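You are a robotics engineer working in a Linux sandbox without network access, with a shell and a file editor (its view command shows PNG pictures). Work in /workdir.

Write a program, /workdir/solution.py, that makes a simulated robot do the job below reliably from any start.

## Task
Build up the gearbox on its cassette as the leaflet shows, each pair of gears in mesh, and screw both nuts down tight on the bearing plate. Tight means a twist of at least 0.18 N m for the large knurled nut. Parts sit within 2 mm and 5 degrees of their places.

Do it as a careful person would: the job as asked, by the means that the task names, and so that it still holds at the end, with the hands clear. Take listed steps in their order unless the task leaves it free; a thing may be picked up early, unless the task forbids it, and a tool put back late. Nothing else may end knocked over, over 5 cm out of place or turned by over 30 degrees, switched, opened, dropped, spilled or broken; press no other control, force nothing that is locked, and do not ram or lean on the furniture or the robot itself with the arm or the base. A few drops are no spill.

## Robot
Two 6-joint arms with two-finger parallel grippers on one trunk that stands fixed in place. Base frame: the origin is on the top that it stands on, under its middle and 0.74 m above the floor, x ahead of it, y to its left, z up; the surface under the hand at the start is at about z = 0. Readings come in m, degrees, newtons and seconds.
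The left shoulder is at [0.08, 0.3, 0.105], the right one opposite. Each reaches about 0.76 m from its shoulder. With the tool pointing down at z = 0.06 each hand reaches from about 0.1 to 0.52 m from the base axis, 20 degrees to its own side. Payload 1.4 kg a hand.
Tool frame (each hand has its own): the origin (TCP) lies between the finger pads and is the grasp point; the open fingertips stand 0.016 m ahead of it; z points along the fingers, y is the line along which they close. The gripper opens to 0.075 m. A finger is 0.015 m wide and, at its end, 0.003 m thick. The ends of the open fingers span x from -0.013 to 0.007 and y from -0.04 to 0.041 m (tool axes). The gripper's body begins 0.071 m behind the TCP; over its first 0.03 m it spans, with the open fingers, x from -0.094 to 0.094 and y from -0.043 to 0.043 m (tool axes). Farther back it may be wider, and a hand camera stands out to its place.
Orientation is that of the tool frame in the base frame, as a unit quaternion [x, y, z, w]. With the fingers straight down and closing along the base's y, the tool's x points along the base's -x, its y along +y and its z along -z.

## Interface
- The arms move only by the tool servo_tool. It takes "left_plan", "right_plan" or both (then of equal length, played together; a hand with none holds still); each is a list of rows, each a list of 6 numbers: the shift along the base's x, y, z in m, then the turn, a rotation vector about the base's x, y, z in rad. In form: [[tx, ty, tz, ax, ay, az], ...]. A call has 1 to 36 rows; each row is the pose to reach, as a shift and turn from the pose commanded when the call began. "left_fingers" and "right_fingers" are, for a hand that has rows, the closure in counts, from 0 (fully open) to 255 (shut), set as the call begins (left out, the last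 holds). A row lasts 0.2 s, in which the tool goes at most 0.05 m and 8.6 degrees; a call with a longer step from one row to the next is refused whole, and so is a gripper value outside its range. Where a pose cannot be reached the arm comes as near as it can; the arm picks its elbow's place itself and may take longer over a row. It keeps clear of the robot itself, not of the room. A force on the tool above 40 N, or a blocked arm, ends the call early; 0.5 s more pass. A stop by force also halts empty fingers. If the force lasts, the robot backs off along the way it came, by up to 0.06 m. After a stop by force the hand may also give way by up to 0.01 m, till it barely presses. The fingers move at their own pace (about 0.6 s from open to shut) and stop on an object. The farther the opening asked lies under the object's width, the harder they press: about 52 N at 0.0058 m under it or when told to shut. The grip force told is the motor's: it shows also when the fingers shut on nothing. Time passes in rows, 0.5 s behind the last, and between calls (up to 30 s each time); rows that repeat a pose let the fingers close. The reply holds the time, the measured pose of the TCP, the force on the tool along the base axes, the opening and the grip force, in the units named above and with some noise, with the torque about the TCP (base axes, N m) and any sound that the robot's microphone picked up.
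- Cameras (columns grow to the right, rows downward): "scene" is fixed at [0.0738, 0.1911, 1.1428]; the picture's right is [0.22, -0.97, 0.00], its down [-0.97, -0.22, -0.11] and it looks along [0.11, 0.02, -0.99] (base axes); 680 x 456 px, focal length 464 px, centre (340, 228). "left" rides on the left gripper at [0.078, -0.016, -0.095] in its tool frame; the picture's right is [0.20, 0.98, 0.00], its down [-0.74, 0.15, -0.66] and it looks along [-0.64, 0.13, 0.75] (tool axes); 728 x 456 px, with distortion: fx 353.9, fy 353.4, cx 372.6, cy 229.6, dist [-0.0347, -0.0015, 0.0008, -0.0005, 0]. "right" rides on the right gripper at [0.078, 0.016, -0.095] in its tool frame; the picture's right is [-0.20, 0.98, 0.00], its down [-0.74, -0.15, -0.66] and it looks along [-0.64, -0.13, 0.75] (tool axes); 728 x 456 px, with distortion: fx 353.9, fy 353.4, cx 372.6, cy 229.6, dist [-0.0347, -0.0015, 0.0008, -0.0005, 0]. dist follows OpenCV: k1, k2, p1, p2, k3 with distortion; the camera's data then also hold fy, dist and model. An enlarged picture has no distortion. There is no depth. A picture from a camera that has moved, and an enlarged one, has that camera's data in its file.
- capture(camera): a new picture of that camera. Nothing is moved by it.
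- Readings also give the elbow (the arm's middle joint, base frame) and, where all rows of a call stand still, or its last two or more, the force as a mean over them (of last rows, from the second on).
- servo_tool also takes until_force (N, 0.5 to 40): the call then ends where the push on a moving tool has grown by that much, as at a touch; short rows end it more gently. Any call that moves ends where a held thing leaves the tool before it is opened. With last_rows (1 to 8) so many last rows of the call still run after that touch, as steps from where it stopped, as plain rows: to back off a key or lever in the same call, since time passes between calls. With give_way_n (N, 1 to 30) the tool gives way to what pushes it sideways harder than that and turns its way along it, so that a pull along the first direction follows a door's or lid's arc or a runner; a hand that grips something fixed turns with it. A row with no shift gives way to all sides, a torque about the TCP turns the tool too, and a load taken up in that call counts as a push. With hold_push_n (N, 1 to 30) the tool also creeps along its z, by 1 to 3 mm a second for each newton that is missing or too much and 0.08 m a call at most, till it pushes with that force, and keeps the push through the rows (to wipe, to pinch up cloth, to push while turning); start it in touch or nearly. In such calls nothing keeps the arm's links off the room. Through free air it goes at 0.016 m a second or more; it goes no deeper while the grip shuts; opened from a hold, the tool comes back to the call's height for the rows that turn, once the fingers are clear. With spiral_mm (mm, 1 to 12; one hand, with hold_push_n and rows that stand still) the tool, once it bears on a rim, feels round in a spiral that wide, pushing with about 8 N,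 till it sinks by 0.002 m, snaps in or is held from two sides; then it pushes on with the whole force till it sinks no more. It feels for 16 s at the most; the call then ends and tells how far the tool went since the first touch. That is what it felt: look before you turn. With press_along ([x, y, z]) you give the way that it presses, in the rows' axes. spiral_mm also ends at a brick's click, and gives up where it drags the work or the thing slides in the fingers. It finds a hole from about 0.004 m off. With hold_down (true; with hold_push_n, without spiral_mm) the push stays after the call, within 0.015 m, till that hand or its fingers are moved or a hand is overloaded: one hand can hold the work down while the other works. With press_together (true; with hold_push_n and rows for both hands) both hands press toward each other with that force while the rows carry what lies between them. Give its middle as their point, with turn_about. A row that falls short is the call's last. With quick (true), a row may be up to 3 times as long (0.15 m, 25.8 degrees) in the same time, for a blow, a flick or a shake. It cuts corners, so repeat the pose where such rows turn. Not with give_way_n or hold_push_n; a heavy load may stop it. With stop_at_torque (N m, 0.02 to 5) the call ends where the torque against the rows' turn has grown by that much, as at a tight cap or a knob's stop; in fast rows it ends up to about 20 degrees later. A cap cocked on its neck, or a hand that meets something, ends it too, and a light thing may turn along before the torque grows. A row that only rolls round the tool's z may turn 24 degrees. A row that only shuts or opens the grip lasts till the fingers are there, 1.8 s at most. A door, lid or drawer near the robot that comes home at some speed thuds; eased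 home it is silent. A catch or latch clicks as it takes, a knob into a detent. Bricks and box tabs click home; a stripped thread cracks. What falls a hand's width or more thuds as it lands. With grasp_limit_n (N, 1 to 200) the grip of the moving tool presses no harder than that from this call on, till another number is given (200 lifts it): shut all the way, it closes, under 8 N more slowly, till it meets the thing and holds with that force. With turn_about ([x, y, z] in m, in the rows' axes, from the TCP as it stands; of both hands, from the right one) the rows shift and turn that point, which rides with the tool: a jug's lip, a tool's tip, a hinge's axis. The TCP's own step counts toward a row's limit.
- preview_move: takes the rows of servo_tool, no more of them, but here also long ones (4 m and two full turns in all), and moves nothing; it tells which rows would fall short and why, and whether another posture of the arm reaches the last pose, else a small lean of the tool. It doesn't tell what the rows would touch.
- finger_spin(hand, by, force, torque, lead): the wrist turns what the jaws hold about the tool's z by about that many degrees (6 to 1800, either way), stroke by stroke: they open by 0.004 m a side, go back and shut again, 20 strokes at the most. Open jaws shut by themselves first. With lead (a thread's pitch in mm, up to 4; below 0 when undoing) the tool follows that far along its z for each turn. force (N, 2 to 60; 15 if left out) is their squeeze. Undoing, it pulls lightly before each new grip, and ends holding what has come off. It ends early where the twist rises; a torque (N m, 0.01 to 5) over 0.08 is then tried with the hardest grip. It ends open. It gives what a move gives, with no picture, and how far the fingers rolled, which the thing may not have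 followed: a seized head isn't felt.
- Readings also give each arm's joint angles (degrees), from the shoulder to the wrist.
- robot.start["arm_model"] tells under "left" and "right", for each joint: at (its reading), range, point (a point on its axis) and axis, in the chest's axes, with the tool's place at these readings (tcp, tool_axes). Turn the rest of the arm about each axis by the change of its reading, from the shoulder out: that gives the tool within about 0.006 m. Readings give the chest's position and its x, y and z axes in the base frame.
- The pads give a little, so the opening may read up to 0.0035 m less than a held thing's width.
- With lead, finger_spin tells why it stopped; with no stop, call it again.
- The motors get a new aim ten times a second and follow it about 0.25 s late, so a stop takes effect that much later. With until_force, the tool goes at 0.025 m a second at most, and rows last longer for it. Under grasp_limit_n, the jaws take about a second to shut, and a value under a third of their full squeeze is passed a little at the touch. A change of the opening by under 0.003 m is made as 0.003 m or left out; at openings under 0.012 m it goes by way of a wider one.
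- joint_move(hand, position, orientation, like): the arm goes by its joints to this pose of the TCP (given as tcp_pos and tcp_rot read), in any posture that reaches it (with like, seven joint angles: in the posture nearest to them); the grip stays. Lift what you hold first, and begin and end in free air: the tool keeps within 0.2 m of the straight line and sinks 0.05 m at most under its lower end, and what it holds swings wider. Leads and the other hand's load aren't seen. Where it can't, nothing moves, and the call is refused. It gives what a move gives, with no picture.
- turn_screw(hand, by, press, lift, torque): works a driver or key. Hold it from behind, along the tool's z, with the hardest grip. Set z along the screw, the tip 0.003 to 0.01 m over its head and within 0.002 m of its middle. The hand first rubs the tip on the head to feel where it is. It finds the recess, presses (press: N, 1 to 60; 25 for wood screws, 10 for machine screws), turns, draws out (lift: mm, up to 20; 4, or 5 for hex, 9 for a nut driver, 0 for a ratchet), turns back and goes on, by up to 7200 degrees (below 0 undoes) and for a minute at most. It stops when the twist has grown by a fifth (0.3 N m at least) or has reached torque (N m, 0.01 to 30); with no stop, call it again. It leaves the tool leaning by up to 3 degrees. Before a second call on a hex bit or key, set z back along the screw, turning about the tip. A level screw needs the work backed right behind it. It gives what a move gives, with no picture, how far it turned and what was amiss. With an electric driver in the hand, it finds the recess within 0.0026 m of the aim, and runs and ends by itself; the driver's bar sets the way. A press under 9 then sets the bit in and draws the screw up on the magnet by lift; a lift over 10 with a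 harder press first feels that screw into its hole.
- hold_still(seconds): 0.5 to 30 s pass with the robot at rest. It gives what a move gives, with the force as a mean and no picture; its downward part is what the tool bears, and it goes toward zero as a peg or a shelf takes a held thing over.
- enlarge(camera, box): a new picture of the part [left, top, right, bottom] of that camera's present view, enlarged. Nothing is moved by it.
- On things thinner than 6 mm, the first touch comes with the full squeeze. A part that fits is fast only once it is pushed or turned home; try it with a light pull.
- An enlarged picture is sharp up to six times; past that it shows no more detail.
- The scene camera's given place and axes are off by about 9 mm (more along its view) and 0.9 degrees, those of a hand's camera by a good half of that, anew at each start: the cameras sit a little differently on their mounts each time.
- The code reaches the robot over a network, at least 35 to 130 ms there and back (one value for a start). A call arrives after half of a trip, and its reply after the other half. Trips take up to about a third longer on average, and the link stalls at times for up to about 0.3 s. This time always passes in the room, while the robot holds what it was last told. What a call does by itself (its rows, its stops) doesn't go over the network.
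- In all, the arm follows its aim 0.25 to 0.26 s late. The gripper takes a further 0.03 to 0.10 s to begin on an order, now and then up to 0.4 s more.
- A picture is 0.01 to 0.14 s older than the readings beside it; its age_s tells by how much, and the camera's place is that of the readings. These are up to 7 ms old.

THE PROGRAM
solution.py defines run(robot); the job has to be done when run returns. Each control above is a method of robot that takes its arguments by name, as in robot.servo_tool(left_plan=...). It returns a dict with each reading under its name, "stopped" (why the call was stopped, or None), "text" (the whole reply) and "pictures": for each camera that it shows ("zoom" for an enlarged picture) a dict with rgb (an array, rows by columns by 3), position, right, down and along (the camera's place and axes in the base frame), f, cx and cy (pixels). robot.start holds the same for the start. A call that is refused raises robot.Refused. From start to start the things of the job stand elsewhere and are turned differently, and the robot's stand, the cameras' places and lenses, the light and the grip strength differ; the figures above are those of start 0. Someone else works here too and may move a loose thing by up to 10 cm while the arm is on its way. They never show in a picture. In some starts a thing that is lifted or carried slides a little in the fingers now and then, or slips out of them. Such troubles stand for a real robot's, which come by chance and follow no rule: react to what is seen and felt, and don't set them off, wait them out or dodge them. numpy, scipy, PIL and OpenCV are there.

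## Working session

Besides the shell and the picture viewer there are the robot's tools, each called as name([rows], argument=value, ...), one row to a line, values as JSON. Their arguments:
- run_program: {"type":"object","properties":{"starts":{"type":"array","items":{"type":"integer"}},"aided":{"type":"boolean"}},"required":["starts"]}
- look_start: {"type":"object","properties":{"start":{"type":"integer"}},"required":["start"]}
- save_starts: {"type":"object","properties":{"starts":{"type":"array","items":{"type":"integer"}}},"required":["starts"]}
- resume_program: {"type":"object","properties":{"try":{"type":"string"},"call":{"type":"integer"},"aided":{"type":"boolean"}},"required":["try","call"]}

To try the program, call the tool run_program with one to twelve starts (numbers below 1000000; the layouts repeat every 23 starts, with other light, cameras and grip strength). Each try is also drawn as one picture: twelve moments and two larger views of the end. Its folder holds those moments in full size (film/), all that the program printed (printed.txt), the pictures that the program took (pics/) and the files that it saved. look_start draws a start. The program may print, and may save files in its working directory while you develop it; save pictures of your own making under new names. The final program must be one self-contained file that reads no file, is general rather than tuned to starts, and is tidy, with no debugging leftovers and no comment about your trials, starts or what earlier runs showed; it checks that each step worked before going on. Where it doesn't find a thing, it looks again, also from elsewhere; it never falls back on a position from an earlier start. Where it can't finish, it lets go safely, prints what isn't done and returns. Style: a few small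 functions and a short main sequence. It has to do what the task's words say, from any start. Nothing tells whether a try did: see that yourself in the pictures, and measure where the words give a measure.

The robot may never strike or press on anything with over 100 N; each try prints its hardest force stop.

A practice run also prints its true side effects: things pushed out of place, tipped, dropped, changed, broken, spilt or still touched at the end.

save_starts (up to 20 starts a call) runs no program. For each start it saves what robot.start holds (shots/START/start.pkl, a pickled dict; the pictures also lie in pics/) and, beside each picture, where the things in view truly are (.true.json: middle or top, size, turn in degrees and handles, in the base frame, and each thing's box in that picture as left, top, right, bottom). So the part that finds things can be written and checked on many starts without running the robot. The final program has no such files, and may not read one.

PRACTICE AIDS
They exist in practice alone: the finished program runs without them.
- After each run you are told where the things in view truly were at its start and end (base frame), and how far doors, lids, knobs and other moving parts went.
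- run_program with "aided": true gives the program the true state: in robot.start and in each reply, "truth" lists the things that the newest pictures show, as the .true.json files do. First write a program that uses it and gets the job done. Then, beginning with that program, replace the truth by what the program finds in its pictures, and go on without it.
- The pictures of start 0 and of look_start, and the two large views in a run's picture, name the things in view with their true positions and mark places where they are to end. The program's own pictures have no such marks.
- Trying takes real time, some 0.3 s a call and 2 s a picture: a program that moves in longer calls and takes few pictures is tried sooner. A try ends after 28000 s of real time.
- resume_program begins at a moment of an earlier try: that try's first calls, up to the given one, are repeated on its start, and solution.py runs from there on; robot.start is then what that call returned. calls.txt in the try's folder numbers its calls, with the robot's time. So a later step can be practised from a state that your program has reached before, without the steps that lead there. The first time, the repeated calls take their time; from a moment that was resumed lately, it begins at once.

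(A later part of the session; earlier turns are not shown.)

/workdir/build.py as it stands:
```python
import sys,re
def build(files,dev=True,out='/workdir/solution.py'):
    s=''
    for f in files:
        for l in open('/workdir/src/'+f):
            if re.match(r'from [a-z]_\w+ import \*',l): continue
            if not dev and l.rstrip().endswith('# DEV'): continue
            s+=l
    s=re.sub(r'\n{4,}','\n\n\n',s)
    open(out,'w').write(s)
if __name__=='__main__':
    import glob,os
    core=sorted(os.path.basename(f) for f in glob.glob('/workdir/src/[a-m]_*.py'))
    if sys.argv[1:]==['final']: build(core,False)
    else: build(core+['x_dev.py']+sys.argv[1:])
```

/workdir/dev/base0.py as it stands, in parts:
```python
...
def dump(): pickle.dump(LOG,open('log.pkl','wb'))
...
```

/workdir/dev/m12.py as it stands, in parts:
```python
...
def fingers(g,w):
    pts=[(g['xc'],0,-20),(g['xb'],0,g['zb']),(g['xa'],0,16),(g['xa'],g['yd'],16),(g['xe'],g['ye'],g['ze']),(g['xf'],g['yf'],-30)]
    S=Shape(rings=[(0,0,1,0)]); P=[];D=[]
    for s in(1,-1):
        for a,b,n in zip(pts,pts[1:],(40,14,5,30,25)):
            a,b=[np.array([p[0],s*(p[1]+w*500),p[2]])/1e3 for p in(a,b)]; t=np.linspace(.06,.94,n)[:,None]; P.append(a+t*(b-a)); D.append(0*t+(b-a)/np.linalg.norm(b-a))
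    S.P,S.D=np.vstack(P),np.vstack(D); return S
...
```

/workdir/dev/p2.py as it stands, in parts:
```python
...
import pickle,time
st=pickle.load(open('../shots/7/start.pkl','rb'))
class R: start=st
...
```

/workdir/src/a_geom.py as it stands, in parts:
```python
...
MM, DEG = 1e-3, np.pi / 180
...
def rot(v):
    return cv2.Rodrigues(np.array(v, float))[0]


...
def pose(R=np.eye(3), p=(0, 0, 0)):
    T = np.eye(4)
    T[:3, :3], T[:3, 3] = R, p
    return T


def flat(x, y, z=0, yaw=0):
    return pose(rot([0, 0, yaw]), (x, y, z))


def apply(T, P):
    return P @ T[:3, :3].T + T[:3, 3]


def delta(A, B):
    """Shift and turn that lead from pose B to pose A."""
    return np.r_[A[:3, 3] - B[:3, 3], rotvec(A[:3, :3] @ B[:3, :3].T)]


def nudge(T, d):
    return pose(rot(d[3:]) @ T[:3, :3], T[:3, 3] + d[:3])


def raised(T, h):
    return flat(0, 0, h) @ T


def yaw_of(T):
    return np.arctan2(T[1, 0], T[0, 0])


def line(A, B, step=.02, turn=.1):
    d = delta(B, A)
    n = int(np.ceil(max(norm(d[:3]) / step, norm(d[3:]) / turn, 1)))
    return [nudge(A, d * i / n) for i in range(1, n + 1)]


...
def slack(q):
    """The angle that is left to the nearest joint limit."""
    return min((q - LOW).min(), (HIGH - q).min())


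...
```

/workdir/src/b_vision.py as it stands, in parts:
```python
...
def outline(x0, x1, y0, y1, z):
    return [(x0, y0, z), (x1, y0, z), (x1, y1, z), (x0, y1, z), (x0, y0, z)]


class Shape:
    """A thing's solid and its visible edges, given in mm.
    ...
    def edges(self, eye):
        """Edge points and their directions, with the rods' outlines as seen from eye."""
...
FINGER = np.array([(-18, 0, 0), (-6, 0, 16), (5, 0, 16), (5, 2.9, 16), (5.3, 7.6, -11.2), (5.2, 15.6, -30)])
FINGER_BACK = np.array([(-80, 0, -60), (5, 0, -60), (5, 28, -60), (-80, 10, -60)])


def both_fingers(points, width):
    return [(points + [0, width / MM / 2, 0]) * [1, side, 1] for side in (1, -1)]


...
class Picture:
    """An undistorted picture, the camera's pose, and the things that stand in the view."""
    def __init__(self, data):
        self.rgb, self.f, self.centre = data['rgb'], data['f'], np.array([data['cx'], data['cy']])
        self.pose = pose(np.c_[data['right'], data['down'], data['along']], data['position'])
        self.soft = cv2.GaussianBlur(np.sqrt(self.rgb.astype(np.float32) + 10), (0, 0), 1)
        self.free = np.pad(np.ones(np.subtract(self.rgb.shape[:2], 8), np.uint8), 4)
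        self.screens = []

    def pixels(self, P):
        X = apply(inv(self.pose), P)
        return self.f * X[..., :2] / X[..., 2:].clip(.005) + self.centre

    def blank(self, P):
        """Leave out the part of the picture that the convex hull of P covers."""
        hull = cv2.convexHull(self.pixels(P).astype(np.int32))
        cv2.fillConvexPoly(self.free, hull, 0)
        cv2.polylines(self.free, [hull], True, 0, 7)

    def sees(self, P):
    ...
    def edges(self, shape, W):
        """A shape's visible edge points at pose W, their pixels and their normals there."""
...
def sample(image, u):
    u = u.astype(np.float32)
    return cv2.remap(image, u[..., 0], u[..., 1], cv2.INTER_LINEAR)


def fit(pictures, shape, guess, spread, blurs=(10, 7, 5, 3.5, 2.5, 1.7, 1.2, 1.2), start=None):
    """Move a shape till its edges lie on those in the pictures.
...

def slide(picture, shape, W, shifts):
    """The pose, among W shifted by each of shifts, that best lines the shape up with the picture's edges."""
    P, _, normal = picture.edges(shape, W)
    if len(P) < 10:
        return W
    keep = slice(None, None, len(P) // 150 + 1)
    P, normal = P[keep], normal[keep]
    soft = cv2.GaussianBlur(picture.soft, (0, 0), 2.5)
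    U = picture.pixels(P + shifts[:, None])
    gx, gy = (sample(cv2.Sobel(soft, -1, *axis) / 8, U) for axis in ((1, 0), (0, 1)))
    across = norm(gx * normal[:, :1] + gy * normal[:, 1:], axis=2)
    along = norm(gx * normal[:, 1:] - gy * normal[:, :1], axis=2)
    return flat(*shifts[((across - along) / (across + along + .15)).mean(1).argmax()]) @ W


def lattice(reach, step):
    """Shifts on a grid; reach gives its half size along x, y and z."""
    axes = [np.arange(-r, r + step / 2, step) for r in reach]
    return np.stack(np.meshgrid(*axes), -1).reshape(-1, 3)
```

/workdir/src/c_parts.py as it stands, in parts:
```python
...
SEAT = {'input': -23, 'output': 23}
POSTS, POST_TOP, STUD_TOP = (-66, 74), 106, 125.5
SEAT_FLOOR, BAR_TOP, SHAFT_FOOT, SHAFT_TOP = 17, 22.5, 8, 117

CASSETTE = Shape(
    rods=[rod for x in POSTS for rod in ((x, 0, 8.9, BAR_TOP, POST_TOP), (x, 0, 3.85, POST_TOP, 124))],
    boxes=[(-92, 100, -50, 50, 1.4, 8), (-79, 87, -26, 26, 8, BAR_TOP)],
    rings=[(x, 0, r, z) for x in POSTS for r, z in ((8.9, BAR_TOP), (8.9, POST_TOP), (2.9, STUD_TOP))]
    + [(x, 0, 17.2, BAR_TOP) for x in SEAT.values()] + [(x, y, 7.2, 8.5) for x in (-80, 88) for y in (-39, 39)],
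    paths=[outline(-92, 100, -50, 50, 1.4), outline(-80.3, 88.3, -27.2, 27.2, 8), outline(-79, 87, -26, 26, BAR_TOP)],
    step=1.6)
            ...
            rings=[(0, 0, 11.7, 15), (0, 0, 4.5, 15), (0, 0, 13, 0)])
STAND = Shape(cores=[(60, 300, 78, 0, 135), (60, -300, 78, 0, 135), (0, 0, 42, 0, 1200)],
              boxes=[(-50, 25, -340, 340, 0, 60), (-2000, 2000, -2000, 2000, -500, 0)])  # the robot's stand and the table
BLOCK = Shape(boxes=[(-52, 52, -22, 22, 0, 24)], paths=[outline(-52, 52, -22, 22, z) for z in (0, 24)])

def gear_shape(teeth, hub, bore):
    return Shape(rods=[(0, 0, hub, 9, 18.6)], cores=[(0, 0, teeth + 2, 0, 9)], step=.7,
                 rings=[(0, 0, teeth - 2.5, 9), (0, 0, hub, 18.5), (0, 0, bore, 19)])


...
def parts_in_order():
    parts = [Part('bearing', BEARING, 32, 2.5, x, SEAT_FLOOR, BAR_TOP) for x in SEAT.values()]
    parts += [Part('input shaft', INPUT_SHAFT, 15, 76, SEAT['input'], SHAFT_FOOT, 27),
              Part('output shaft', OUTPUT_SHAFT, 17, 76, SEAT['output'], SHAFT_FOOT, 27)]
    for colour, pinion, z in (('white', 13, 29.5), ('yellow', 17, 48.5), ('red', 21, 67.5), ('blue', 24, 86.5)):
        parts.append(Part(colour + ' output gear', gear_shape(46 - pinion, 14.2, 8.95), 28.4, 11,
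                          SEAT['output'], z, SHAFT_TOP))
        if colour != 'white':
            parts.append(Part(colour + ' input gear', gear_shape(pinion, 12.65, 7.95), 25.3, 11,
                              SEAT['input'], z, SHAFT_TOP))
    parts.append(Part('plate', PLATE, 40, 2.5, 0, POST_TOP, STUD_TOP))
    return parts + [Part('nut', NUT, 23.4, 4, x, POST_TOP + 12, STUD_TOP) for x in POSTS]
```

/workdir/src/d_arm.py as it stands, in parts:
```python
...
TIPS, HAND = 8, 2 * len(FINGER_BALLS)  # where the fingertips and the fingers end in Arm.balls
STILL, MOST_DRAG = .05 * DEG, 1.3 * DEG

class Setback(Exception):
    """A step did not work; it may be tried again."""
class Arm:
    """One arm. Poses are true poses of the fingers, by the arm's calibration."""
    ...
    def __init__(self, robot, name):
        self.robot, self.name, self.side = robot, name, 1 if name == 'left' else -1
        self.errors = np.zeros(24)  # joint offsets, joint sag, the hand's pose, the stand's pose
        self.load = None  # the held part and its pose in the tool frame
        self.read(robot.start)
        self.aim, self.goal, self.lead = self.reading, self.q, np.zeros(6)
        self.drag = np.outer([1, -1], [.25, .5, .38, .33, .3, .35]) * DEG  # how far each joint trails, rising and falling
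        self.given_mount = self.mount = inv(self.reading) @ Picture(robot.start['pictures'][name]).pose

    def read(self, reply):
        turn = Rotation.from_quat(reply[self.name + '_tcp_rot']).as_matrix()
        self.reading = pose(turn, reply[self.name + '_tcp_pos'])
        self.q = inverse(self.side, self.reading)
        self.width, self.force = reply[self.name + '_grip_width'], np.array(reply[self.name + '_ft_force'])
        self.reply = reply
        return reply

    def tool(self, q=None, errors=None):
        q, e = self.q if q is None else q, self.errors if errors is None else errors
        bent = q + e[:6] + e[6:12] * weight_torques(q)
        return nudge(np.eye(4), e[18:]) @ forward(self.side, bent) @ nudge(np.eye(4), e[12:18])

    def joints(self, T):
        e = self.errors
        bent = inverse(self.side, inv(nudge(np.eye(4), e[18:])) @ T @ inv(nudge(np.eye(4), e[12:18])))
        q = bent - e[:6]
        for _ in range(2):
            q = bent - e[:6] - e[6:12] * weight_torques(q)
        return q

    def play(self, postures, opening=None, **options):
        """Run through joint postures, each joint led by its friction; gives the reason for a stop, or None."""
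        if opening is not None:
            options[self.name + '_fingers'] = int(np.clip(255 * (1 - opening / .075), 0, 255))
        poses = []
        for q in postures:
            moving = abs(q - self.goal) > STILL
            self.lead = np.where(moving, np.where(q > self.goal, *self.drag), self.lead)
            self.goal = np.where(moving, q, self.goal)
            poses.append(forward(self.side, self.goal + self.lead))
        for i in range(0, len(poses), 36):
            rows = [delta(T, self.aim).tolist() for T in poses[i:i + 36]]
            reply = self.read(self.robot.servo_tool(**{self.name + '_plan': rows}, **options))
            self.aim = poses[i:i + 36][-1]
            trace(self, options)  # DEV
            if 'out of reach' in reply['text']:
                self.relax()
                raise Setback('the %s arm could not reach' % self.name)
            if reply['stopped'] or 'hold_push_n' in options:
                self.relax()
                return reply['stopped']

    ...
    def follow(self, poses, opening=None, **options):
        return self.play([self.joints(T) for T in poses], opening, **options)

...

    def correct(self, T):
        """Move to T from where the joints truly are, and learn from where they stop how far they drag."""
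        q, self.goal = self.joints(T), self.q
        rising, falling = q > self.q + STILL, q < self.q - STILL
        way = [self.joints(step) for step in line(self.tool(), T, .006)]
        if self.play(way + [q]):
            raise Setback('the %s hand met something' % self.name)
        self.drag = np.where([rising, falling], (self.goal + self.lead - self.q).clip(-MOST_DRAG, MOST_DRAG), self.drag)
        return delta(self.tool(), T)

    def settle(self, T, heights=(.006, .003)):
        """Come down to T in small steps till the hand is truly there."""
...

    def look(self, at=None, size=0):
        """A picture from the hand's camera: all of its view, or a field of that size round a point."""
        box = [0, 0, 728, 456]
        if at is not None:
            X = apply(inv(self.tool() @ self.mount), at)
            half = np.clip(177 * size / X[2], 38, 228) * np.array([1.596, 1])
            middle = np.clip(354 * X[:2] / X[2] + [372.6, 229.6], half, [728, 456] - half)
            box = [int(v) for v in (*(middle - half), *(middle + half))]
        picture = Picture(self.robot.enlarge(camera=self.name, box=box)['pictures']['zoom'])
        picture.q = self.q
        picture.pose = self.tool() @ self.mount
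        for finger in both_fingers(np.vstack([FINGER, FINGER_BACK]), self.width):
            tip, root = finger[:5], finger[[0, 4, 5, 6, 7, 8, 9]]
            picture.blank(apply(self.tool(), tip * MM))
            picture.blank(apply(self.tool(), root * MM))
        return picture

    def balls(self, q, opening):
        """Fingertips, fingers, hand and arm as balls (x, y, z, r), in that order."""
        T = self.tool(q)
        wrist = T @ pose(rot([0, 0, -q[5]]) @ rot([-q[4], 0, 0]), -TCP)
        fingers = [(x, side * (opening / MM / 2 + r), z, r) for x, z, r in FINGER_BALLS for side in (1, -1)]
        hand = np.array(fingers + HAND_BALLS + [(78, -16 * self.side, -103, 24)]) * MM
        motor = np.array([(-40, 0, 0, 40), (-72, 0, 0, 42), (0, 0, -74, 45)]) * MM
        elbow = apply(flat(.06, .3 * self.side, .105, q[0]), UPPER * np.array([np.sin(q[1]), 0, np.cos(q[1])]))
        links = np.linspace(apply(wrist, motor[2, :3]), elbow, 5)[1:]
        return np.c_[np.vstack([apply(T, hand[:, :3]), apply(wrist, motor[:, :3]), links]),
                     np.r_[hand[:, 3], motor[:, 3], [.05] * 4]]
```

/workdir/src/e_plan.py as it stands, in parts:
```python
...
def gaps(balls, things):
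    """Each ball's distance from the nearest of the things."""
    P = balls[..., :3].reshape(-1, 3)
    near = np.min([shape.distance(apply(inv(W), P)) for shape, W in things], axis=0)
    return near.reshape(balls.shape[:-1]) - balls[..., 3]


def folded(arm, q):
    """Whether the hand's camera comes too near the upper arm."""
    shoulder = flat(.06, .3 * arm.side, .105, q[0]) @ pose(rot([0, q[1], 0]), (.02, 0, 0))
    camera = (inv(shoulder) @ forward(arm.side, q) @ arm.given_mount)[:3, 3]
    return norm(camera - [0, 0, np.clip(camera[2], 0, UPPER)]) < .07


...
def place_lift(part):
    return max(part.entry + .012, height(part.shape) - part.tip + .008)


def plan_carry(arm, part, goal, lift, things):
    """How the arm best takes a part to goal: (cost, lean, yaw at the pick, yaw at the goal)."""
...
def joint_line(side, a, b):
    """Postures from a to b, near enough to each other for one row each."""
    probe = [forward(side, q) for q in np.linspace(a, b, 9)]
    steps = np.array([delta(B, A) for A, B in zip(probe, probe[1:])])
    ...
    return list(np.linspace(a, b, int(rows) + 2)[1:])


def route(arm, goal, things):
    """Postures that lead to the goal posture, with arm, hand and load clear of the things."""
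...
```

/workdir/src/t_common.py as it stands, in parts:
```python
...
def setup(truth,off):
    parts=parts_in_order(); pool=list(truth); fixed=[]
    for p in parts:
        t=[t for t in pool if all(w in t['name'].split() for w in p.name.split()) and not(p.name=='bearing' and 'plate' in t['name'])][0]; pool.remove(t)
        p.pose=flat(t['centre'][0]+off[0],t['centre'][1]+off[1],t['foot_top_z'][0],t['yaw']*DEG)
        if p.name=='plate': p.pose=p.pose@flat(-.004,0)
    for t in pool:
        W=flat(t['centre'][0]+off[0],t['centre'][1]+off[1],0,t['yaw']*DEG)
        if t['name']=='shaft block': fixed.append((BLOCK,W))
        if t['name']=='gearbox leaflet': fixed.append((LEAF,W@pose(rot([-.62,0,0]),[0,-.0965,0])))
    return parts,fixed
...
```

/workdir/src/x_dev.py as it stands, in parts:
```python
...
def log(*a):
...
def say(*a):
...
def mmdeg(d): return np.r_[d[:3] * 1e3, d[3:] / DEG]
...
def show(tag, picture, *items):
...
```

View /workdir/view/a.png

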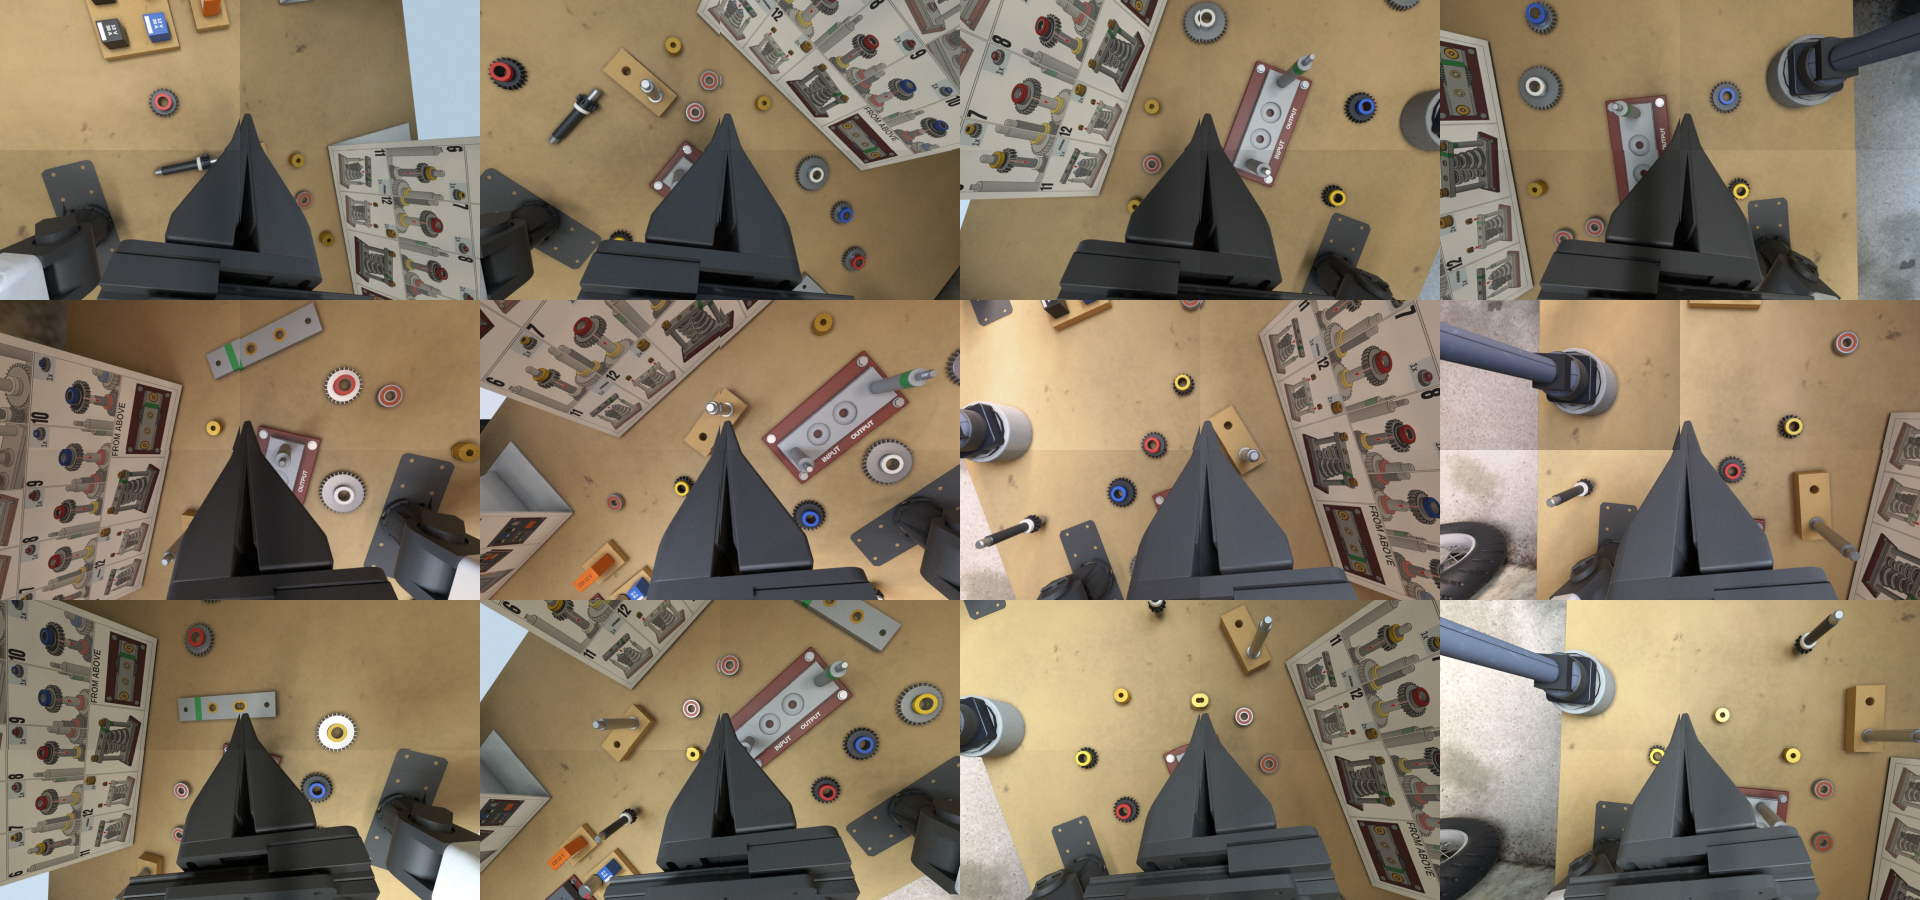

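```bash
cd /workdir && python3 - <<'E'
s=open('src/d_arm.py').read()
a=s.index("    def correct(self"); b=s.index("    def look(self")
s=s[:a]+'''    def settle(self, T, heights=(.008, .004)):
        """Come down to T in small steps, trimming the command by what each step misses."""
        for h in (*heights, 0, 0, 0):
            X = raised(T, h)
            if self.follow(line(self.tool(self.goal), X, .006) + [X]):
                raise Setback('the %s hand met something' % self.name)
            miss = delta(self.tool(), X)
            log('   miss', mmdeg(miss))  # DEV
            if h == 0 and norm(miss[:2]) < .0009 and abs(miss[2]) < .0012:
                break
            self.trim = (self.trim + .8 * (self.goal - self.q)).clip(-DEG, DEG)
        return miss

'''+s[b:]
s=s.replace("np.where(q > self.goal, *self.drag)","np.sign(q - self.goal) * DRAG")
s=s.replace("self.goal + self.lead))","q + self.lead + self.trim))")
s=s.replace("self.aim, self.goal, self.lead = self.reading, self.q, np.zeros(6)","self.aim, self.goal, self.lead, self.trim = self.reading, self.q, np.zeros(6), np.zeros(6)")
s=s.replace("        self.drag = np.outer([1, -1], [.25, .5, .38, .33, .3, .35]) * DEG  # how far each joint trails, rising and falling\n","")
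s=s.replace("STILL, MOST_DRAG = .05 * DEG, 1.3 * DEG","DRAG = np.array([.16, .42, .24, .24, .26, .24]) * DEG  # how far friction holds each joint behind its command")
s=s.replace("moving = abs(q - self.goal) > STILL","moving = abs(q - self.goal) > .06 * DEG")
open('src/d_arm.py','w').write(s)
E
cat > dev/p3.py <<'E'
import sys; sys.path[:0]=['../src','..']
from e_plan import *
import pickle,time,json,glob
np.set_printoptions(precision=2,suppress=True,linewidth=170)
st=pickle.load(open('../shots/7/start.pkl','rb'))
class R: start=st
arms=[Arm(R,'left'),Arm(R,'right')]
T={}
for s in range(40):
    for f in glob.glob(f'../shots/{s}/pics/*.true.json'):
        t=json.load(open(f)); t=t['things'] if isinstance(t,dict) else t
        for x in t:
            l=T.setdefault(s%23,[])
            if not any(y['name']==x['name'] and norm(np.subtract(y['centre'],x['centre']))<.01 for y in l): l.append(x)
pickle.dump(T,open('truths.pkl','wb'))
LEAF=Shape(boxes=[(-210,210,0,6,0,330)])
for k in range(23):
    pool=list(T[k]); lf=[x for x in pool if x['name']=='gearbox leaflet']
    if not lf: print(k,'no leaflet'); continue
    L=flat(*lf[0]['centre'][:2],0,lf[0]['yaw']*DEG); K=L@flat(0,-.319); parts=parts_in_order()
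    fixed=[(LEAF,L@pose(rot([-.62,0,0]),[0,-.0965,0])),(CASSETTE,K),(STAND,np.eye(4))]+[(BLOCK,flat(*x['centre'][:2],0,x['yaw']*DEG)) for x in pool if x['name']=='shaft block']
    for p in parts:
        t=[t for t in pool if all(w in t['name'].split() for w in p.name.split()) and not(p.name=='bearing' and 'plate' in t['name'])]
        if t: t=t[0]; pool.remove(t); p.pose=flat(*t['centre'][:2],t['foot_top_z'][0],t['yaw']*DEG)@flat(-.004*(p.name=='plate'),0)
    a=arms[int(K[1,3]<0)]; out=[]; t0=time.time()
    for p in parts:
        if p.pose is not None:
            things=fixed+[(o.shape,o.pose) for o in parts if o is not p and o.pose is not None]
            c,lean,*_=plan_carry(a,p,raised(K@p.place,p.short),place_lift(p),things); out.append('%.1f/%d'%(c,round(lean/DEG)) if lean is not None else '#####')
        else: out.append('?')
        p.pose=K@p.place
    print(k,K[:2,3],' '.join('%7s'%o for o in out),round(time.time()-t0),flush=True)
E
cd dev && python3 p3.py
```

```text
0 [0.3  0.23] 1.7/-10 1.8/-10  0.2/10  0.2/10  2.3/20  1.1/10  1.3/10  0.8/20  0.6/10  0.4/10 2.5/-20   #####  0.5/10  0.5/10 4
1 [0.31 0.23] 1.5/-10   1.7/0  0.2/10  0.6/10  2.3/20  1.0/10  1.3/10  0.3/10  0.8/10  0.2/10  0.2/10  2.9/30  2.9/40 3.4/-20 4
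2 [0.32 0.05]   1.6/0   #####  0.2/10  0.5/10       ?  1.0/10  0.9/10 2.1/-20  0.5/10  0.7/20  0.2/10   #####  0.6/10  0.9/20 2
3 [0.29 0.23] 1.6/-10   1.9/0  0.3/10  0.2/10  2.3/20  1.0/10  1.3/10  2.7/40 4.3/-20  0.3/10  0.2/10   #####  0.5/10  0.6/10 3
4 [0.26 0.11]   1.5/0   1.8/0  0.2/10  0.2/10  2.2/20  1.6/10  0.9/10  2.9/40       ?  1.5/30  0.2/10  2.2/30  0.5/10  0.5/10 3
5 [0.28 0.19]   1.5/0   1.7/0  0.2/10  0.2/10  2.3/20  0.8/10  1.1/10  2.8/40  0.7/10  0.7/20  0.5/10   #####  0.5/10   ##### 3
6 [0.31 0.12]   1.4/0       ?  0.2/10  0.2/10  2.3/20  0.8/10  1.0/10  0.3/10       ?  0.8/20  0.2/10  1.6/10  0.5/10  0.6/10 2
7 [0.31 0.11]   1.5/0 2.0/-10  0.2/10  0.2/10  2.4/20  1.0/20  1.0/10  0.8/10  0.5/10  2.7/40  0.2/10 3.6/-20  0.6/10  2.7/40 3
8 no leaflet
9 [0.31 0.14] 2.0/-10 1.7/-10  0.7/20  0.7/20  2.3/20  0.7/10  1.1/10  0.8/20  0.5/10  4.5/50  0.2/10  1.6/20  0.7/10  1.0/10 3
10 no leaflet
11 [0.28 0.17] 1.5/-10   1.7/0  0.7/20  0.2/10  2.2/20  1.9/30 2.7/-10  0.3/10  0.5/10  0.3/10   0.9/0  1.8/20  0.7/10  0.6/10 3
12 [0.31 0.16] 1.5/-10 1.8/-10  0.5/10  0.3/10  2.4/20  1.2/10  1.0/10  0.8/20  0.5/10  0.6/20  0.2/10  2.4/30  0.5/10  0.5/10 3
13 [ 0.26 -0.39] 1.5/-10 1.6/-10  0.2/10  0.2/10  2.3/20  0.9/10  1.2/10       ?  0.6/10  0.6/10  0.2/10   1.8/0  0.6/10  0.5/10 3
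14 [0.31 0.14] 1.5/-10   1.8/0  0.6/10  0.2/10  2.3/20  1.9/30  0.9/10  0.3/10  0.5/10  0.2/10  0.2/10  1.5/20  0.5/10  0.9/20 3
15 [0.31 0.16] 1.5/-10 1.7/-10  0.2/10  0.5/10  2.3/20  1.9/30  1.0/10  0.3/10  0.8/10  0.2/10  0.3/10   #####  2.7/40  0.9/20 3
16 [ 0.24 -0.21] 2.5/-10       ?  0.5/10  0.2/10 6.0/-20  1.0/10  0.9/10       ? 3.5/-20  0.2/10  0.5/10   1.9/0  0.5/10   1.5/0 3
17 [0.24 0.09]   1.4/0 1.9/-10  0.5/10  0.2/10 2.1/-20  0.7/10  0.6/10  1.4/20  0.7/10  1.5/30  0.3/10  1.5/20  0.6/10  0.5/10 3
18 no leaflet
19 [0.31 0.16]   1.7/0 2.3/-10  0.2/10  0.2/10  2.3/20  1.9/30  0.9/10  0.8/10  0.5/10  0.3/10  0.2/10  2.3/30  0.5/10  0.5/10 3
20 [0.31 0.11]   1.4/0 1.7/-10  0.2/10  0.2/10  2.2/20  4.8/50  0.9/10  0.3/10  0.6/10  0.2/10  0.2/10  1.2/10  0.7/10  0.7/10 3
21 no leaflet
22 [0.3  0.15]   1.5/0   1.9/0  0.4/10  0.2/10  2.2/20  0.7/10  0.9/10  0.3/10  0.6/10       ? 1.2/-10   #####  0.9/20  0.9/20 3
```

```bash
cd /workdir
python3 - <<'E'
s=open('src/b_vision.py').read()
a=s.index("def slide("); b=s.index("def lattice(")
s=s[:a]+'''def slide(picture, shape, W, moves, step=.001):
    """The pose that best lines the shape up with the picture's edges, among W shifted by each of moves."""
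    P, _, normal = picture.edges(shape, W)
    if len(P) < 10:
        return W
    keep = slice(None, None, len(P) // 120 + 1)
    P, normal = P[keep], normal[keep]
    blur = max(1, .7 * step * picture.f / norm(P.mean(0) - picture.pose[:3, 3]))
    U = picture.pixels(P + moves[:, None])
    gx, gy = (sample(image, U) for image in picture.slopes(round(blur)))
    across = norm(gx * normal[:, :1] + gy * normal[:, 1:], axis=2)
    along = norm(gx * normal[:, 1:] - gy * normal[:, :1], axis=2)
    return flat(*moves[((across - along) / (across + along + .4 / blur)).mean(1).argmax()]) @ W


'''+s[b:]
s=s.replace("        self.screens = []\n","        self.screens, self.known_slopes = [], {}\n")
s=s.replace('''    def blank(self, P):
        """Leave out the part of the picture that the convex hull of P covers."""
        hull = cv2.convexHull(self.pixels(P).astype(np.int32))
        cv2.fillConvexPoly(self.free, hull, 0)
        cv2.polylines(self.free, [hull], True, 0, 7)
''','''    def on_plane(self, u, z):
        """The points at height z that the pixels u show."""
        rays = np.c_[(u - self.centre) / self.f, np.ones(len(u))] @ self.pose[:3, :3].T
        return self.pose[:3, 3] + rays * (z - self.pose[2, 3]) / rays[:, 2:].clip(None, -.01)

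    def slopes(self, blur):
        if blur not in self.known_slopes:
            soft = cv2.GaussianBlur(self.soft, (0, 0), blur)
            self.known_slopes[blur] = [cv2.Sobel(soft, -1, *axis) / 8 for axis in ((1, 0), (0, 1))]
        return self.known_slopes[blur]

    def blank(self, P, rim=7):
        """Leave out the part of the picture that the convex hull of P covers."""
        P = P[apply(inv(self.pose), P)[:, 2] > .01]
        if len(P):
            hull = cv2.convexHull(self.pixels(P).astype(np.int32))
            cv2.fillConvexPoly(self.free, hull, 0)
            cv2.polylines(self.free, [hull], True, 0, rim)
''')
s=s.replace("FINGER_BACK = np.array([(-80, 0, -60), (5, 0, -60), (5, 28, -60), (-80, 10, -60)])","FINGER_BACK = np.array([(-80, 0, -60), (5, 0, -60), (5, 28, -60), (-80, 10, -60)])\nPALM = np.array([(x, y, z) for x in (-94, 6) for y in (-48, 48) for z in (-53, -90)])")
open('src/b_vision.py','w').write(s)

s=open('src/c_parts.py').read()
s=s.replace("POSTS, POST_TOP, STUD_TOP = (-66, 74), 106, 125.5\nSEAT_FLOOR, BAR_TOP, SHAFT_FOOT, SHAFT_TOP = 17, 22.5, 8, 117","POSTS, POST_TOP, STUD_TOP = (-66, 74), 107, 126.5\nBASE_TOP, SEAT_FLOOR, BAR_TOP, SHAFT_FOOT, SHAFT_TOP = 9, 18, 23.5, 8.7, 118")
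s=s.replace("POST_TOP, 124)","POST_TOP, 125)").replace("boxes=[(-92, 100, -50, 50, 1.4, 8), (-79, 87, -26, 26, 8, BAR_TOP)]","boxes=[(-92, 100, -50, 50, 2.4, BASE_TOP), (-79, 87, -26, 26, BASE_TOP, BAR_TOP)]")
s=s.replace("(x, y, 7.2, 8.5)","(x, y, 7.2, 9.5)").replace("outline(-92, 100, -50, 50, 1.4), outline(-80.3, 88.3, -27.2, 27.2, 8), ","outline(-92, 100, -50, 50, 2.4), outline(-80.3, 88.3, -27.2, 27.2, BASE_TOP),\n           ")
s=s.replace("('white', 13, 29.5), ('yellow', 17, 48.5), ('red', 21, 67.5), ('blue', 24, 86.5)","('white', 13, 30.5), ('yellow', 17, 49.5), ('red', 21, 68.5), ('blue', 24, 87.5)").replace("SHAFT_FOOT, 27)","SHAFT_FOOT, 28)").replace("BEARING, 32, 2.5,","BEARING, 32, 3.5,")
s=s.replace("STAND = Shape(cores=[(60, 300, 78, 0, 135), (60, -300, 78, 0, 135), (0, 0, 42, 0, 1200)],","STAND = Shape(cores=[(60, 300, 78, 0, 135), (60, -300, 78, 0, 135), (0, 0, 42, 0, 1200)],")
s=s.replace("\n\n\ndef gear_shape","""
LEAFLET, LEAFLET_PLACE = Shape(boxes=[(-215, 215, 0, 6, 0, 330)]), pose(rot([-.62, 0, 0]), (0, .2225, 0))


def gear_shape""")
open('src/c_parts.py','w').write(s)

s=open('src/d_arm.py').read()
a=s.index("    def look(self"); b=s.index("    def balls(")
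s=s[:a]+'''    def look(self, at=None, size=0, screens=()):
        """A picture from the hand's camera: all of its view, or a field of that size round a point."""
        box, T = [0, 0, 728, 456], self.tool()
        if at is not None:
            X = apply(inv(T @ self.mount), at)
            half = np.clip(177 * size / X[2], 38, 228) * np.array([1.596, 1])
            middle = np.clip(354 * X[:2] / X[2] + [372.6, 229.6], half, [728, 456] - half)
            box = [int(v) for v in (*(middle - half), *(middle + half))]
        picture = Picture(self.robot.enlarge(camera=self.name, box=box)['pictures']['zoom'])
        picture.pose, picture.screens = T @ self.mount, list(screens)
        for finger in both_fingers(np.vstack([FINGER, FINGER_BACK]), self.width):
            for piece in (finger[:5], finger[[0, 4, 5, 6, 7, 8, 9]], PALM):
                picture.blank(apply(T, piece * MM))
        return picture

    def find_mount(self):
        """Measure how the camera sits on the hand, from the outline of the fingers."""
        picture = Picture(self.robot.enlarge(camera=self.name, box=[0, 0, 728, 456])['pictures']['zoom'])
        picture.pose, fingers = self.given_mount, Shape(paths=both_fingers(FINGER, self.width), step=.4)
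        moves = lattice((.016, .016, .008), .001) * [1, 1, 2] @ picture.pose[:3, :3].T
        W = slide(picture, fingers, np.eye(4), moves)
        W, _, score = fit([picture], fingers, W, [.01] * 3 + [.008] * 3, (3, 2, 1.5, 1, 1))
        log('mount', self.name, round(score, 2), mmdeg(delta(W, np.eye(4)))); show('mount', picture, (fingers, W))  # DEV
        self.mount = inv(W) @ self.given_mount if score > .5 else self.given_mount

'''+s[b:]
s=s.replace("        self.load = None  # the held part","        self.sightings = []  # of the cassette: posture, its pose in the camera's frame, weights\n        self.load = None  # the held part")
open('src/d_arm.py','w').write(s)
E
cat > src/f_bench.py <<'E'
from e_plan import *


# ---------------------------------------------------------------- the bench

PARK = np.array([0, -45, 75, 60, 0, 0]) * DEG
PARKED_ARM = Shape(boxes=[(-170, 130, -60, 60, 100, 620), (0, 240, -70, 70, 400, 660)])
CLUTTER = Shape(boxes=[(-100, 900, -1200, 1200, 0, 130)])  # whatever may stand where no one has looked yet
BACKDROP = Shape(boxes=[(-1200, 1200, 0, 300, 0, 330)]), flat(.44, 0, 0, -np.pi / 2) @ pose(rot([-.62, 0, 0]))


class Bench:
    """The two arms, and what they have seen."""

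    def __init__(self, robot):
        self.arms = [Arm(robot, 'left'), Arm(robot, 'right')]
        self.parts, self.built = parts_in_order(), []
        self.cassette = self.block = self.busy = None
        self.dice = np.random.default_rng(0)

    def solids(self, without=None):
        """The shapes and poses of all that has been found."""
        found = [(part.shape, part.pose) for part in self.parts if part is not without and part.pose is not None]
        if self.cassette is not None:
            found += [(CASSETTE, self.cassette), (LEAFLET, self.cassette @ LEAFLET_PLACE)]
        return found + [(BLOCK, self.block)] * (self.block is not None)

    def obstacles(self, arm, without=None, unseen=False):
        """All that an arm has to keep clear of; beyond the job's own things that may be anything."""
        span = [W[1, 3] / MM for _, W in self.solids()] or [0]
        wall = min(-380, min(span) - 130, span[-1] - 450 if unseen else 0)
        limits = Shape(boxes=[(-900, 900, -2000, wall, 0, 2000), (150, 900, max(span) + 45, 2000, 0, 50)])
        things = [(STAND, np.eye(4)), (limits, np.eye(4)), (PARKED_ARM, flat(0, -.3 * arm.side))]
        return things + self.solids(without) + [(CLUTTER, np.eye(4)), BACKDROP] * unseen

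    def by_nearness(self, point):
        return sorted(self.arms, key=lambda arm: -arm.side * point[1])

    def travel(self, arm, goal, things, opening=None):
        """Bring an arm to a posture, with the other one parked."""
        if self.busy not in (arm, None):
            self.park()
        self.busy, arm.trim = arm, np.zeros(6)
        if arm.play(route(arm, goal, things) + [goal] * 2, opening):
            raise Setback('the %s arm was stopped on its way' % arm.name)

    def park(self):
        arm = self.busy
        if arm:
            self.travel(arm, PARK, self.obstacles(arm, unseen=all(part.pose is None for part in self.parts)))
        self.busy = None


def wake(arm):
    """Measure the camera's mount, then lift the hand out of its first pose and park the arm."""
    arm.find_mount()
    T, axis = arm.tool(), rot([0, 0, arm.q[0]]) @ [0, -1, 0]
    low, high = nudge(T, np.r_[0, 0, .025, .1 * axis]), nudge(T, np.r_[0, 0, .09, .35 * axis])
    way = [arm.joints(X) for X in line(T, low, .01) + line(low, high)]
    back = np.r_[way[-1][0], PARK[1:]]
    arm.play(way + joint_line(arm.side, way[-1], back) + joint_line(arm.side, back, PARK), 0)


def outlooks(bench, arm, points):
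    """Random postures that face the points, and how well each shows each point (0 to 1)."""
    heading = np.arctan2(points[:, 1] - .3 * arm.side, points[:, 0] - .06)
    postures = bench.dice.uniform([-35, -45, 35, 105, -45, -112], [35, 40, 135, 195, 45, 112], (2500, 6)) * DEG
    postures[:, 0] += bench.dice.choice(heading, len(postures))
    postures[:, 3] -= postures[:, 1] + postures[:, 2]
    postures = postures[[slack(q) > 4 * DEG for q in postures]]
    cameras = np.array([arm.tool(q) @ arm.mount for q in postures])
    rays = points - cameras[:, None, :3, 3]
    x, y, z = np.einsum('cji,cpj->icp', cameras[:, :3, :3], rays)
    far = norm(rays, axis=2)
    inside = (abs(x) < .9 * z) & (y > -.57 * z) & (y < np.minimum(.6 * abs(x) - .22 * z, .25 * z))
    return postures, inside * (3 * (-rays[..., 2] / far - .5)).clip(0, 1) * ((.85 - far) / .4).clip(0, 1)


def visit(bench, arm, postures, merits):
    """Go to the best of the postures that is clear of everything; gives its index."""
    things = bench.obstacles(arm, unseen=True)
    for i in np.argsort(-merits)[:(merits > 0).sum()]:
        if not folded(arm, postures[i]) and gaps(arm.balls(postures[i], 0), things)[:-1].min() > .035:
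            bench.travel(arm, postures[i], things, 0)
            return i
    raise Setback('no place to look from')


def table_cells(x0, x1, y0, y1):
    return lattice(((x1 - x0) / 2, (y1 - y0) / 2, 0), .03) + [(x0 + x1) / 2, (y0 + y1) / 2, 0]


# ---------------------------------------------------------------- the cassette and the calibration

def match_cassette(picture, guess, reach):
    W = slide(picture, CASSETTE, guess, lattice((reach, reach, 0), .003), .003)
    return fit([picture], CASSETTE, W, [.02] * 3 + [.06] * 3, (14, 10, 7, 5, 3.5, 2.5, 1.7, 1.2, 1.2))


def greenness(picture, P):
    r, g, b = sample(picture.rgb, picture.pixels(P)[None])[0].astype(float).T
    return ((g - r) / (g + r + 1)).max()


def spot_cassette(picture):
    """The cassette's pose, if the picture shows its dark red base and its edges; else None."""
    r, g, b = cv2.GaussianBlur(picture.rgb, (0, 0), 1).astype(float).transpose(2, 0, 1)
    red = ((r > 1.55 * g) & (b > .72 * g) & (picture.free > 0)).astype(np.uint8)
    patches, _ = cv2.findContours(cv2.morphologyEx(red, cv2.MORPH_CLOSE, np.ones((7, 7))), cv2.RETR_EXTERNAL, cv2.CHAIN_APPROX_NONE)
    for patch in patches:
        middle, length, breadth, yaw = footprint(picture.on_plane(patch[:, 0], .005))
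        if .15 < length < .24 and .07 < breadth < .13:
            band = np.c_[np.full(12, POSTS[1]), np.zeros(12), np.linspace(70, 103, 12)] * MM
            fits = [match_cassette(picture, flat(*middle, 0, turn) @ flat(-.004, 0), .02) for turn in (yaw, yaw + np.pi)]
            W, _, score = max(fits, key=lambda found: found[2] + greenness(picture, apply(found[0], band)))
            log('spot', [(round(f[2], 2), round(greenness(picture, apply(f[0], band)), 2)) for f in fits], W[:3, 3], yaw_of(W) / DEG); show('spot', picture, (CASSETTE, W))  # DEV
            if score > .5 and greenness(picture, apply(W, band)) > .1:
                return W


def footprint(P):
    """The least rectangle round points on the table: middle, length, breadth and direction."""
    middle, (a, b), angle = cv2.minAreaRect(P[:, :2].astype(np.float32))
    return np.array(middle), max(a, b), min(a, b), (angle + 90 * (b > a)) * DEG


def find_cassette(bench):
    """Look over the table, with each hand in turn, till one sees the cassette."""
    for arm in bench.arms * 3:
        cells = table_cells(.15, .45, *sorted([-.06 * arm.side, .48 * arm.side]))
        unseen = np.ones(len(cells))
        for _ in range(3):
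            postures, views = outlooks(bench, arm, cells)
            unseen *= 1 - .8 * views[visit(bench, arm, postures, views @ unseen)]
            picture = arm.look(); keep('search', picture)  # DEV
            W = spot_cassette(arm.look())
            if W is not None:
                bench.cassette = flat(W[0, 3], W[1, 3], 0, yaw_of(W))
                return
    raise Setback('the cassette was not found')


def calibrate(bench, arm):
    """Look at the cassette from many postures, and fit the arm's errors to what is seen."""
    first, tried = not any(other.sightings for other in bench.arms), [PARK]
    while len(arm.sightings) < 11 and len(tried) < 25:
        postures, views = outlooks(bench, arm, apply(bench.cassette, CASSETTE.hull()[::9]))
        novelty = norm((postures[:, None] - tried) * [1.5, 2, 1.5, 1, 1.2, .5], axis=2).min(1)
        merits = ((views > 0).mean(1) > .85) * views.mean(1) ** .5 * novelty
        tried.append(postures[visit(bench, arm, postures, merits)])
        W, _, _ = match_cassette(arm.look(), bench.cassette, .045 if len(arm.sightings) < 4 else .015)
        picture = arm.look(apply(W, np.array([.004, 0, .05])), .22)
        W, info, score = fit([picture], CASSETTE, W, [.02] * 3 + [.06] * 3, (5, 3.5, 2.5, 1.7, 1.2, 1.2))
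        log('sighting', round(score, 2), arm.q / DEG, mmdeg(delta(W, bench.cassette))); show('cal', picture, (CASSETTE, W))  # DEV
        if score > .55:
            doubt = inv(info + np.eye(6)) + np.diag([.0005] * 3 + [.003] * 3) ** 2
            arm.sightings.append((arm.q, inv(picture.pose) @ W, np.linalg.cholesky(inv(doubt)).T))
            solve_errors(bench, arm, first)
    if len(arm.sightings) < 6:
        raise Setback('the %s arm could not be calibrated' % arm.name)


def solve_errors(bench, arm, move_cassette):
    """Least squares for the arm's errors; the first arm also tells where the cassette is."""
    def cassette(x):
        return bench.cassette @ flat(*x[24:26] * .01, 0, x[26] * .01) if move_cassette else bench.cassette

    def misfits(x):
        seen = [root @ delta(arm.tool(q, x[:24] * arm.SPREAD) @ arm.mount @ W, cassette(x)) for q, W, root in arm.sightings]
        return np.concatenate([x[:24], x[24:] / 20, *seen])

    x = least_squares(misfits, np.r_[arm.errors / arm.SPREAD, 0, 0, 0], loss='soft_l1', f_scale=2, ftol=1e-3).x
    log('  solved', np.sqrt((misfits(x)[27:] ** 2).mean()).round(2), x[:24].round(1))  # DEV
    arm.errors, bench.cassette = x[:24] * arm.SPREAD, cassette(x)
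E
cat >> src/x_dev.py <<'E'
KEPT = []
def keep(tag, picture, **more):
    KEPT.append(dict(tag=tag, jpg=cv2.imencode('.png', picture.rgb)[1], f=picture.f, centre=picture.centre, pose=picture.pose, free=cv2.imencode('.png', picture.free)[1], **more))
def dump(name='kept.pkl', **more):
    pickle.dump((KEPT, more), open(name, 'wb'))
E
cat > src/t_6.py <<'E'
def run(robot):
    bench=Bench(robot)
    try:
        for arm in bench.arms: wake(arm)
        find_cassette(bench); arm=bench.by_nearness(bench.cassette[:3,3])[0]; calibrate(bench,arm)
        K=bench.cassette; say('K',K[:2,3]*1e3,yaw_of(K)/DEG,arm.reply['t'],time.process_time())
        cells=table_cells(0,.55,K[1,3]-.47,K[1,3]+.47); unseen=np.ones(len(cells))
        for k in range(6):
            postures,views=outlooks(bench,arm,cells); unseen*=1-.9*views[visit(bench,arm,postures,views@unseen)]
            keep('survey',arm.look()); log('unseen',unseen.mean(),arm.q/DEG)
    finally: dump(K=bench.cassette,arms=[(a.errors,a.mount,a.sightings) for a in bench.arms])
E
python3 build.py t_6.py
```

```text
(no output)
```

run_program(starts=[7,16], aided=true)

```text
start 7: the program ran to its end; ended at 125 s after 63 calls; force stops 0; side effects: none; picture: runs/026_start7/film.png
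truly, at the start (base frame, m): ball bearing middle [0.213, 0.077, 0.005], turned -178.0 degrees; ball bearing middle [0.187, 0.273, 0.005], turned -10.0 degrees; input shaft middle [0.269, 0.276, 0.054], turned -60.0 degrees; output shaft middle [0.419, 0.247, 0.059], turned -123.0 degrees; white banded output gear middle [0.193, 0.166, 0.01], turned 27.0 degrees; yellow banded output gear middle [0.335, -0.134, 0.01], turned -174.0 degrees; yellow banded input gear middle [0.406, 0.164, 0.01], turned 168.0 degrees; red banded output gear middle [0.421, -0.025, 0.01], turned -127.0 degrees; red banded input gear middle [0.456, 0.461, 0.01], turned 146.0 degrees; blue banded output gear middle [0.321, -0.266, 0.01], turned 167.0 degrees; blue banded input gear middle [0.254, 0.491, 0.01], turned 2.0 degrees; bearing plate middle [0.214, -0.015, 0.006], turned 171.0 degrees; large knurled nut middle [0.436, 0.091, 0.008], turned -129.0 degrees; large knurled nut middle [0.469, -0.136, 0.008], turned 156.0 degrees; shaft block middle [0.434, 0.27, 0.012], turned -123.0 degrees; gearbox leaflet middle [0.631, 0.108, 0.133], turned -90.0 degrees
truly, at the end (base frame, m): ball bearing middle [0.213, 0.077, 0.005], turned -178.0 degrees; ball bearing middle [0.187, 0.273, 0.005], turned -10.0 degrees; input shaft middle [0.269, 0.276, 0.054], turned -60.0 degrees; output shaft middle [0.419, 0.247, 0.059], turned -123.0 degrees; white banded output gear middle [0.193, 0.166, 0.01], turned 27.0 degrees; yellow banded output gear middle [0.335, -0.134, 0.01], turned -174.0 degrees; yellow banded input gear middle [0.406, 0.164, 0.01], turned 168.0 degrees; red banded output gear middle [0.421, -0.025, 0.01], turned -127.0 degrees; red banded input gear middle [0.456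, 0.461, 0.01], turned 146.0 degrees; blue banded output gear middle [0.321, -0.266, 0.01], turned 167.0 degrees; blue banded input gear middle [0.254, 0.491, 0.01], turned 2.0 degrees; bearing plate middle [0.214, -0.015, 0.006], turned 171.0 degrees; large knurled nut middle [0.436, 0.091, 0.008], turned -129.0 degrees; large knurled nut middle [0.469, -0.136, 0.008], turned 156.0 degrees; shaft block middle [0.434, 0.27, 0.012], turned -123.0 degrees; gearbox leaflet middle [0.631, 0.108, 0.133], turned -90.0 degrees
K [301.56 112.82] -89.55831170988569 79.0 8.05571859

start 16: the program crashed; ended at 44 s after 21 calls; force stops 0; side effects: none; picture: runs/026_start16/film.png
truly, at the start (base frame, m): ball bearing middle [0.4, 0.086, 0.005], turned -53.0 degrees; input shaft middle [0.009, -0.169, 0.054], turned 59.0 degrees; output shaft middle [0.383, -0.19, 0.059], turned -80.0 degrees; white banded output gear middle [0.161, -0.318, 0.01], turned 99.0 degrees; yellow banded output gear middle [0.195, -0.635, 0.01], turned 162.0 degrees; yellow banded input gear middle [0.335, -0.044, 0.01], turned 175.0 degrees; red banded input gear middle [0.249, -0.121, 0.01], turned 116.0 degrees; blue banded output gear middle [0.298, -0.681, 0.01], turned -47.0 degrees; blue banded input gear middle [0.164, -0.176, 0.01], turned 94.0 degrees; bearing plate middle [0.332, -0.514, 0.006], turned 33.0 degrees; large knurled nut middle [0.379, -0.373, 0.008], turned 54.0 degrees; large knurled nut middle [0.024, -0.418, 0.008], turned -45.0 degrees; ignition module middle [0.327, 0.198, 0.031], turned -90.0 degrees; ignition holder middle [0.327, 0.198, 0.007], turned -90.0 degrees; shaft block middle [0.378, -0.164, 0.012], turned -80.0 degrees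; fuse panel leaflet middle [0.541, 0.388, 0.133], turned -90.0 degrees
truly, at the end (base frame, m): ball bearing middle [0.4, 0.086, 0.005], turned -53.0 degrees; input shaft middle [0.009, -0.169, 0.054], turned 59.0 degrees; output shaft middle [0.383, -0.19, 0.059], turned -80.0 degrees; white banded output gear middle [0.161, -0.318, 0.01], turned 99.0 degrees; yellow banded output gear middle [0.195, -0.635, 0.01], turned 162.0 degrees; yellow banded input gear middle [0.335, -0.044, 0.01], turned 175.0 degrees; red banded output gear middle [0.203, -0.475, 0.01], turned -92.0 degrees; red banded input gear middle [0.249, -0.121, 0.01], turned 116.0 degrees; blue banded output gear middle [0.298, -0.681, 0.01], turned -47.0 degrees; blue banded input gear middle [0.164, -0.176, 0.01], turned 94.0 degrees; bearing plate middle [0.332, -0.514, 0.006], turned 33.0 degrees; large knurled nut middle [0.379, -0.373, 0.008], turned 54.0 degrees; large knurled nut middle [0.024, -0.418, 0.008], turned -45.0 degrees; shaft block middle [0.378, -0.164, 0.012], turned -80.0 degrees; gearbox leaflet middle [0.561, -0.229, 0.133], turned -94.0 degrees
Traceback (most recent call last):
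  File "solution.py", line 833, in run
    find_cassette(bench); arm=bench.by_nearness(bench.cassette[:3,3])[0]; calibrate(bench,arm)
                                                                          ~~~~~~~~~^^^^^^^^^^^
  File "solution.py", line 779, in calibrate
    tried.append(postures[visit(bench, arm, postures, merits)])
                          ~~~~~^^^^^^^^^^^^^^^^^^^^^^^^^^^^^^
  File "solution.py", line 715, in visit
    raise Setback('no place to look from')
<run_path>.Setback: no place to look from
```

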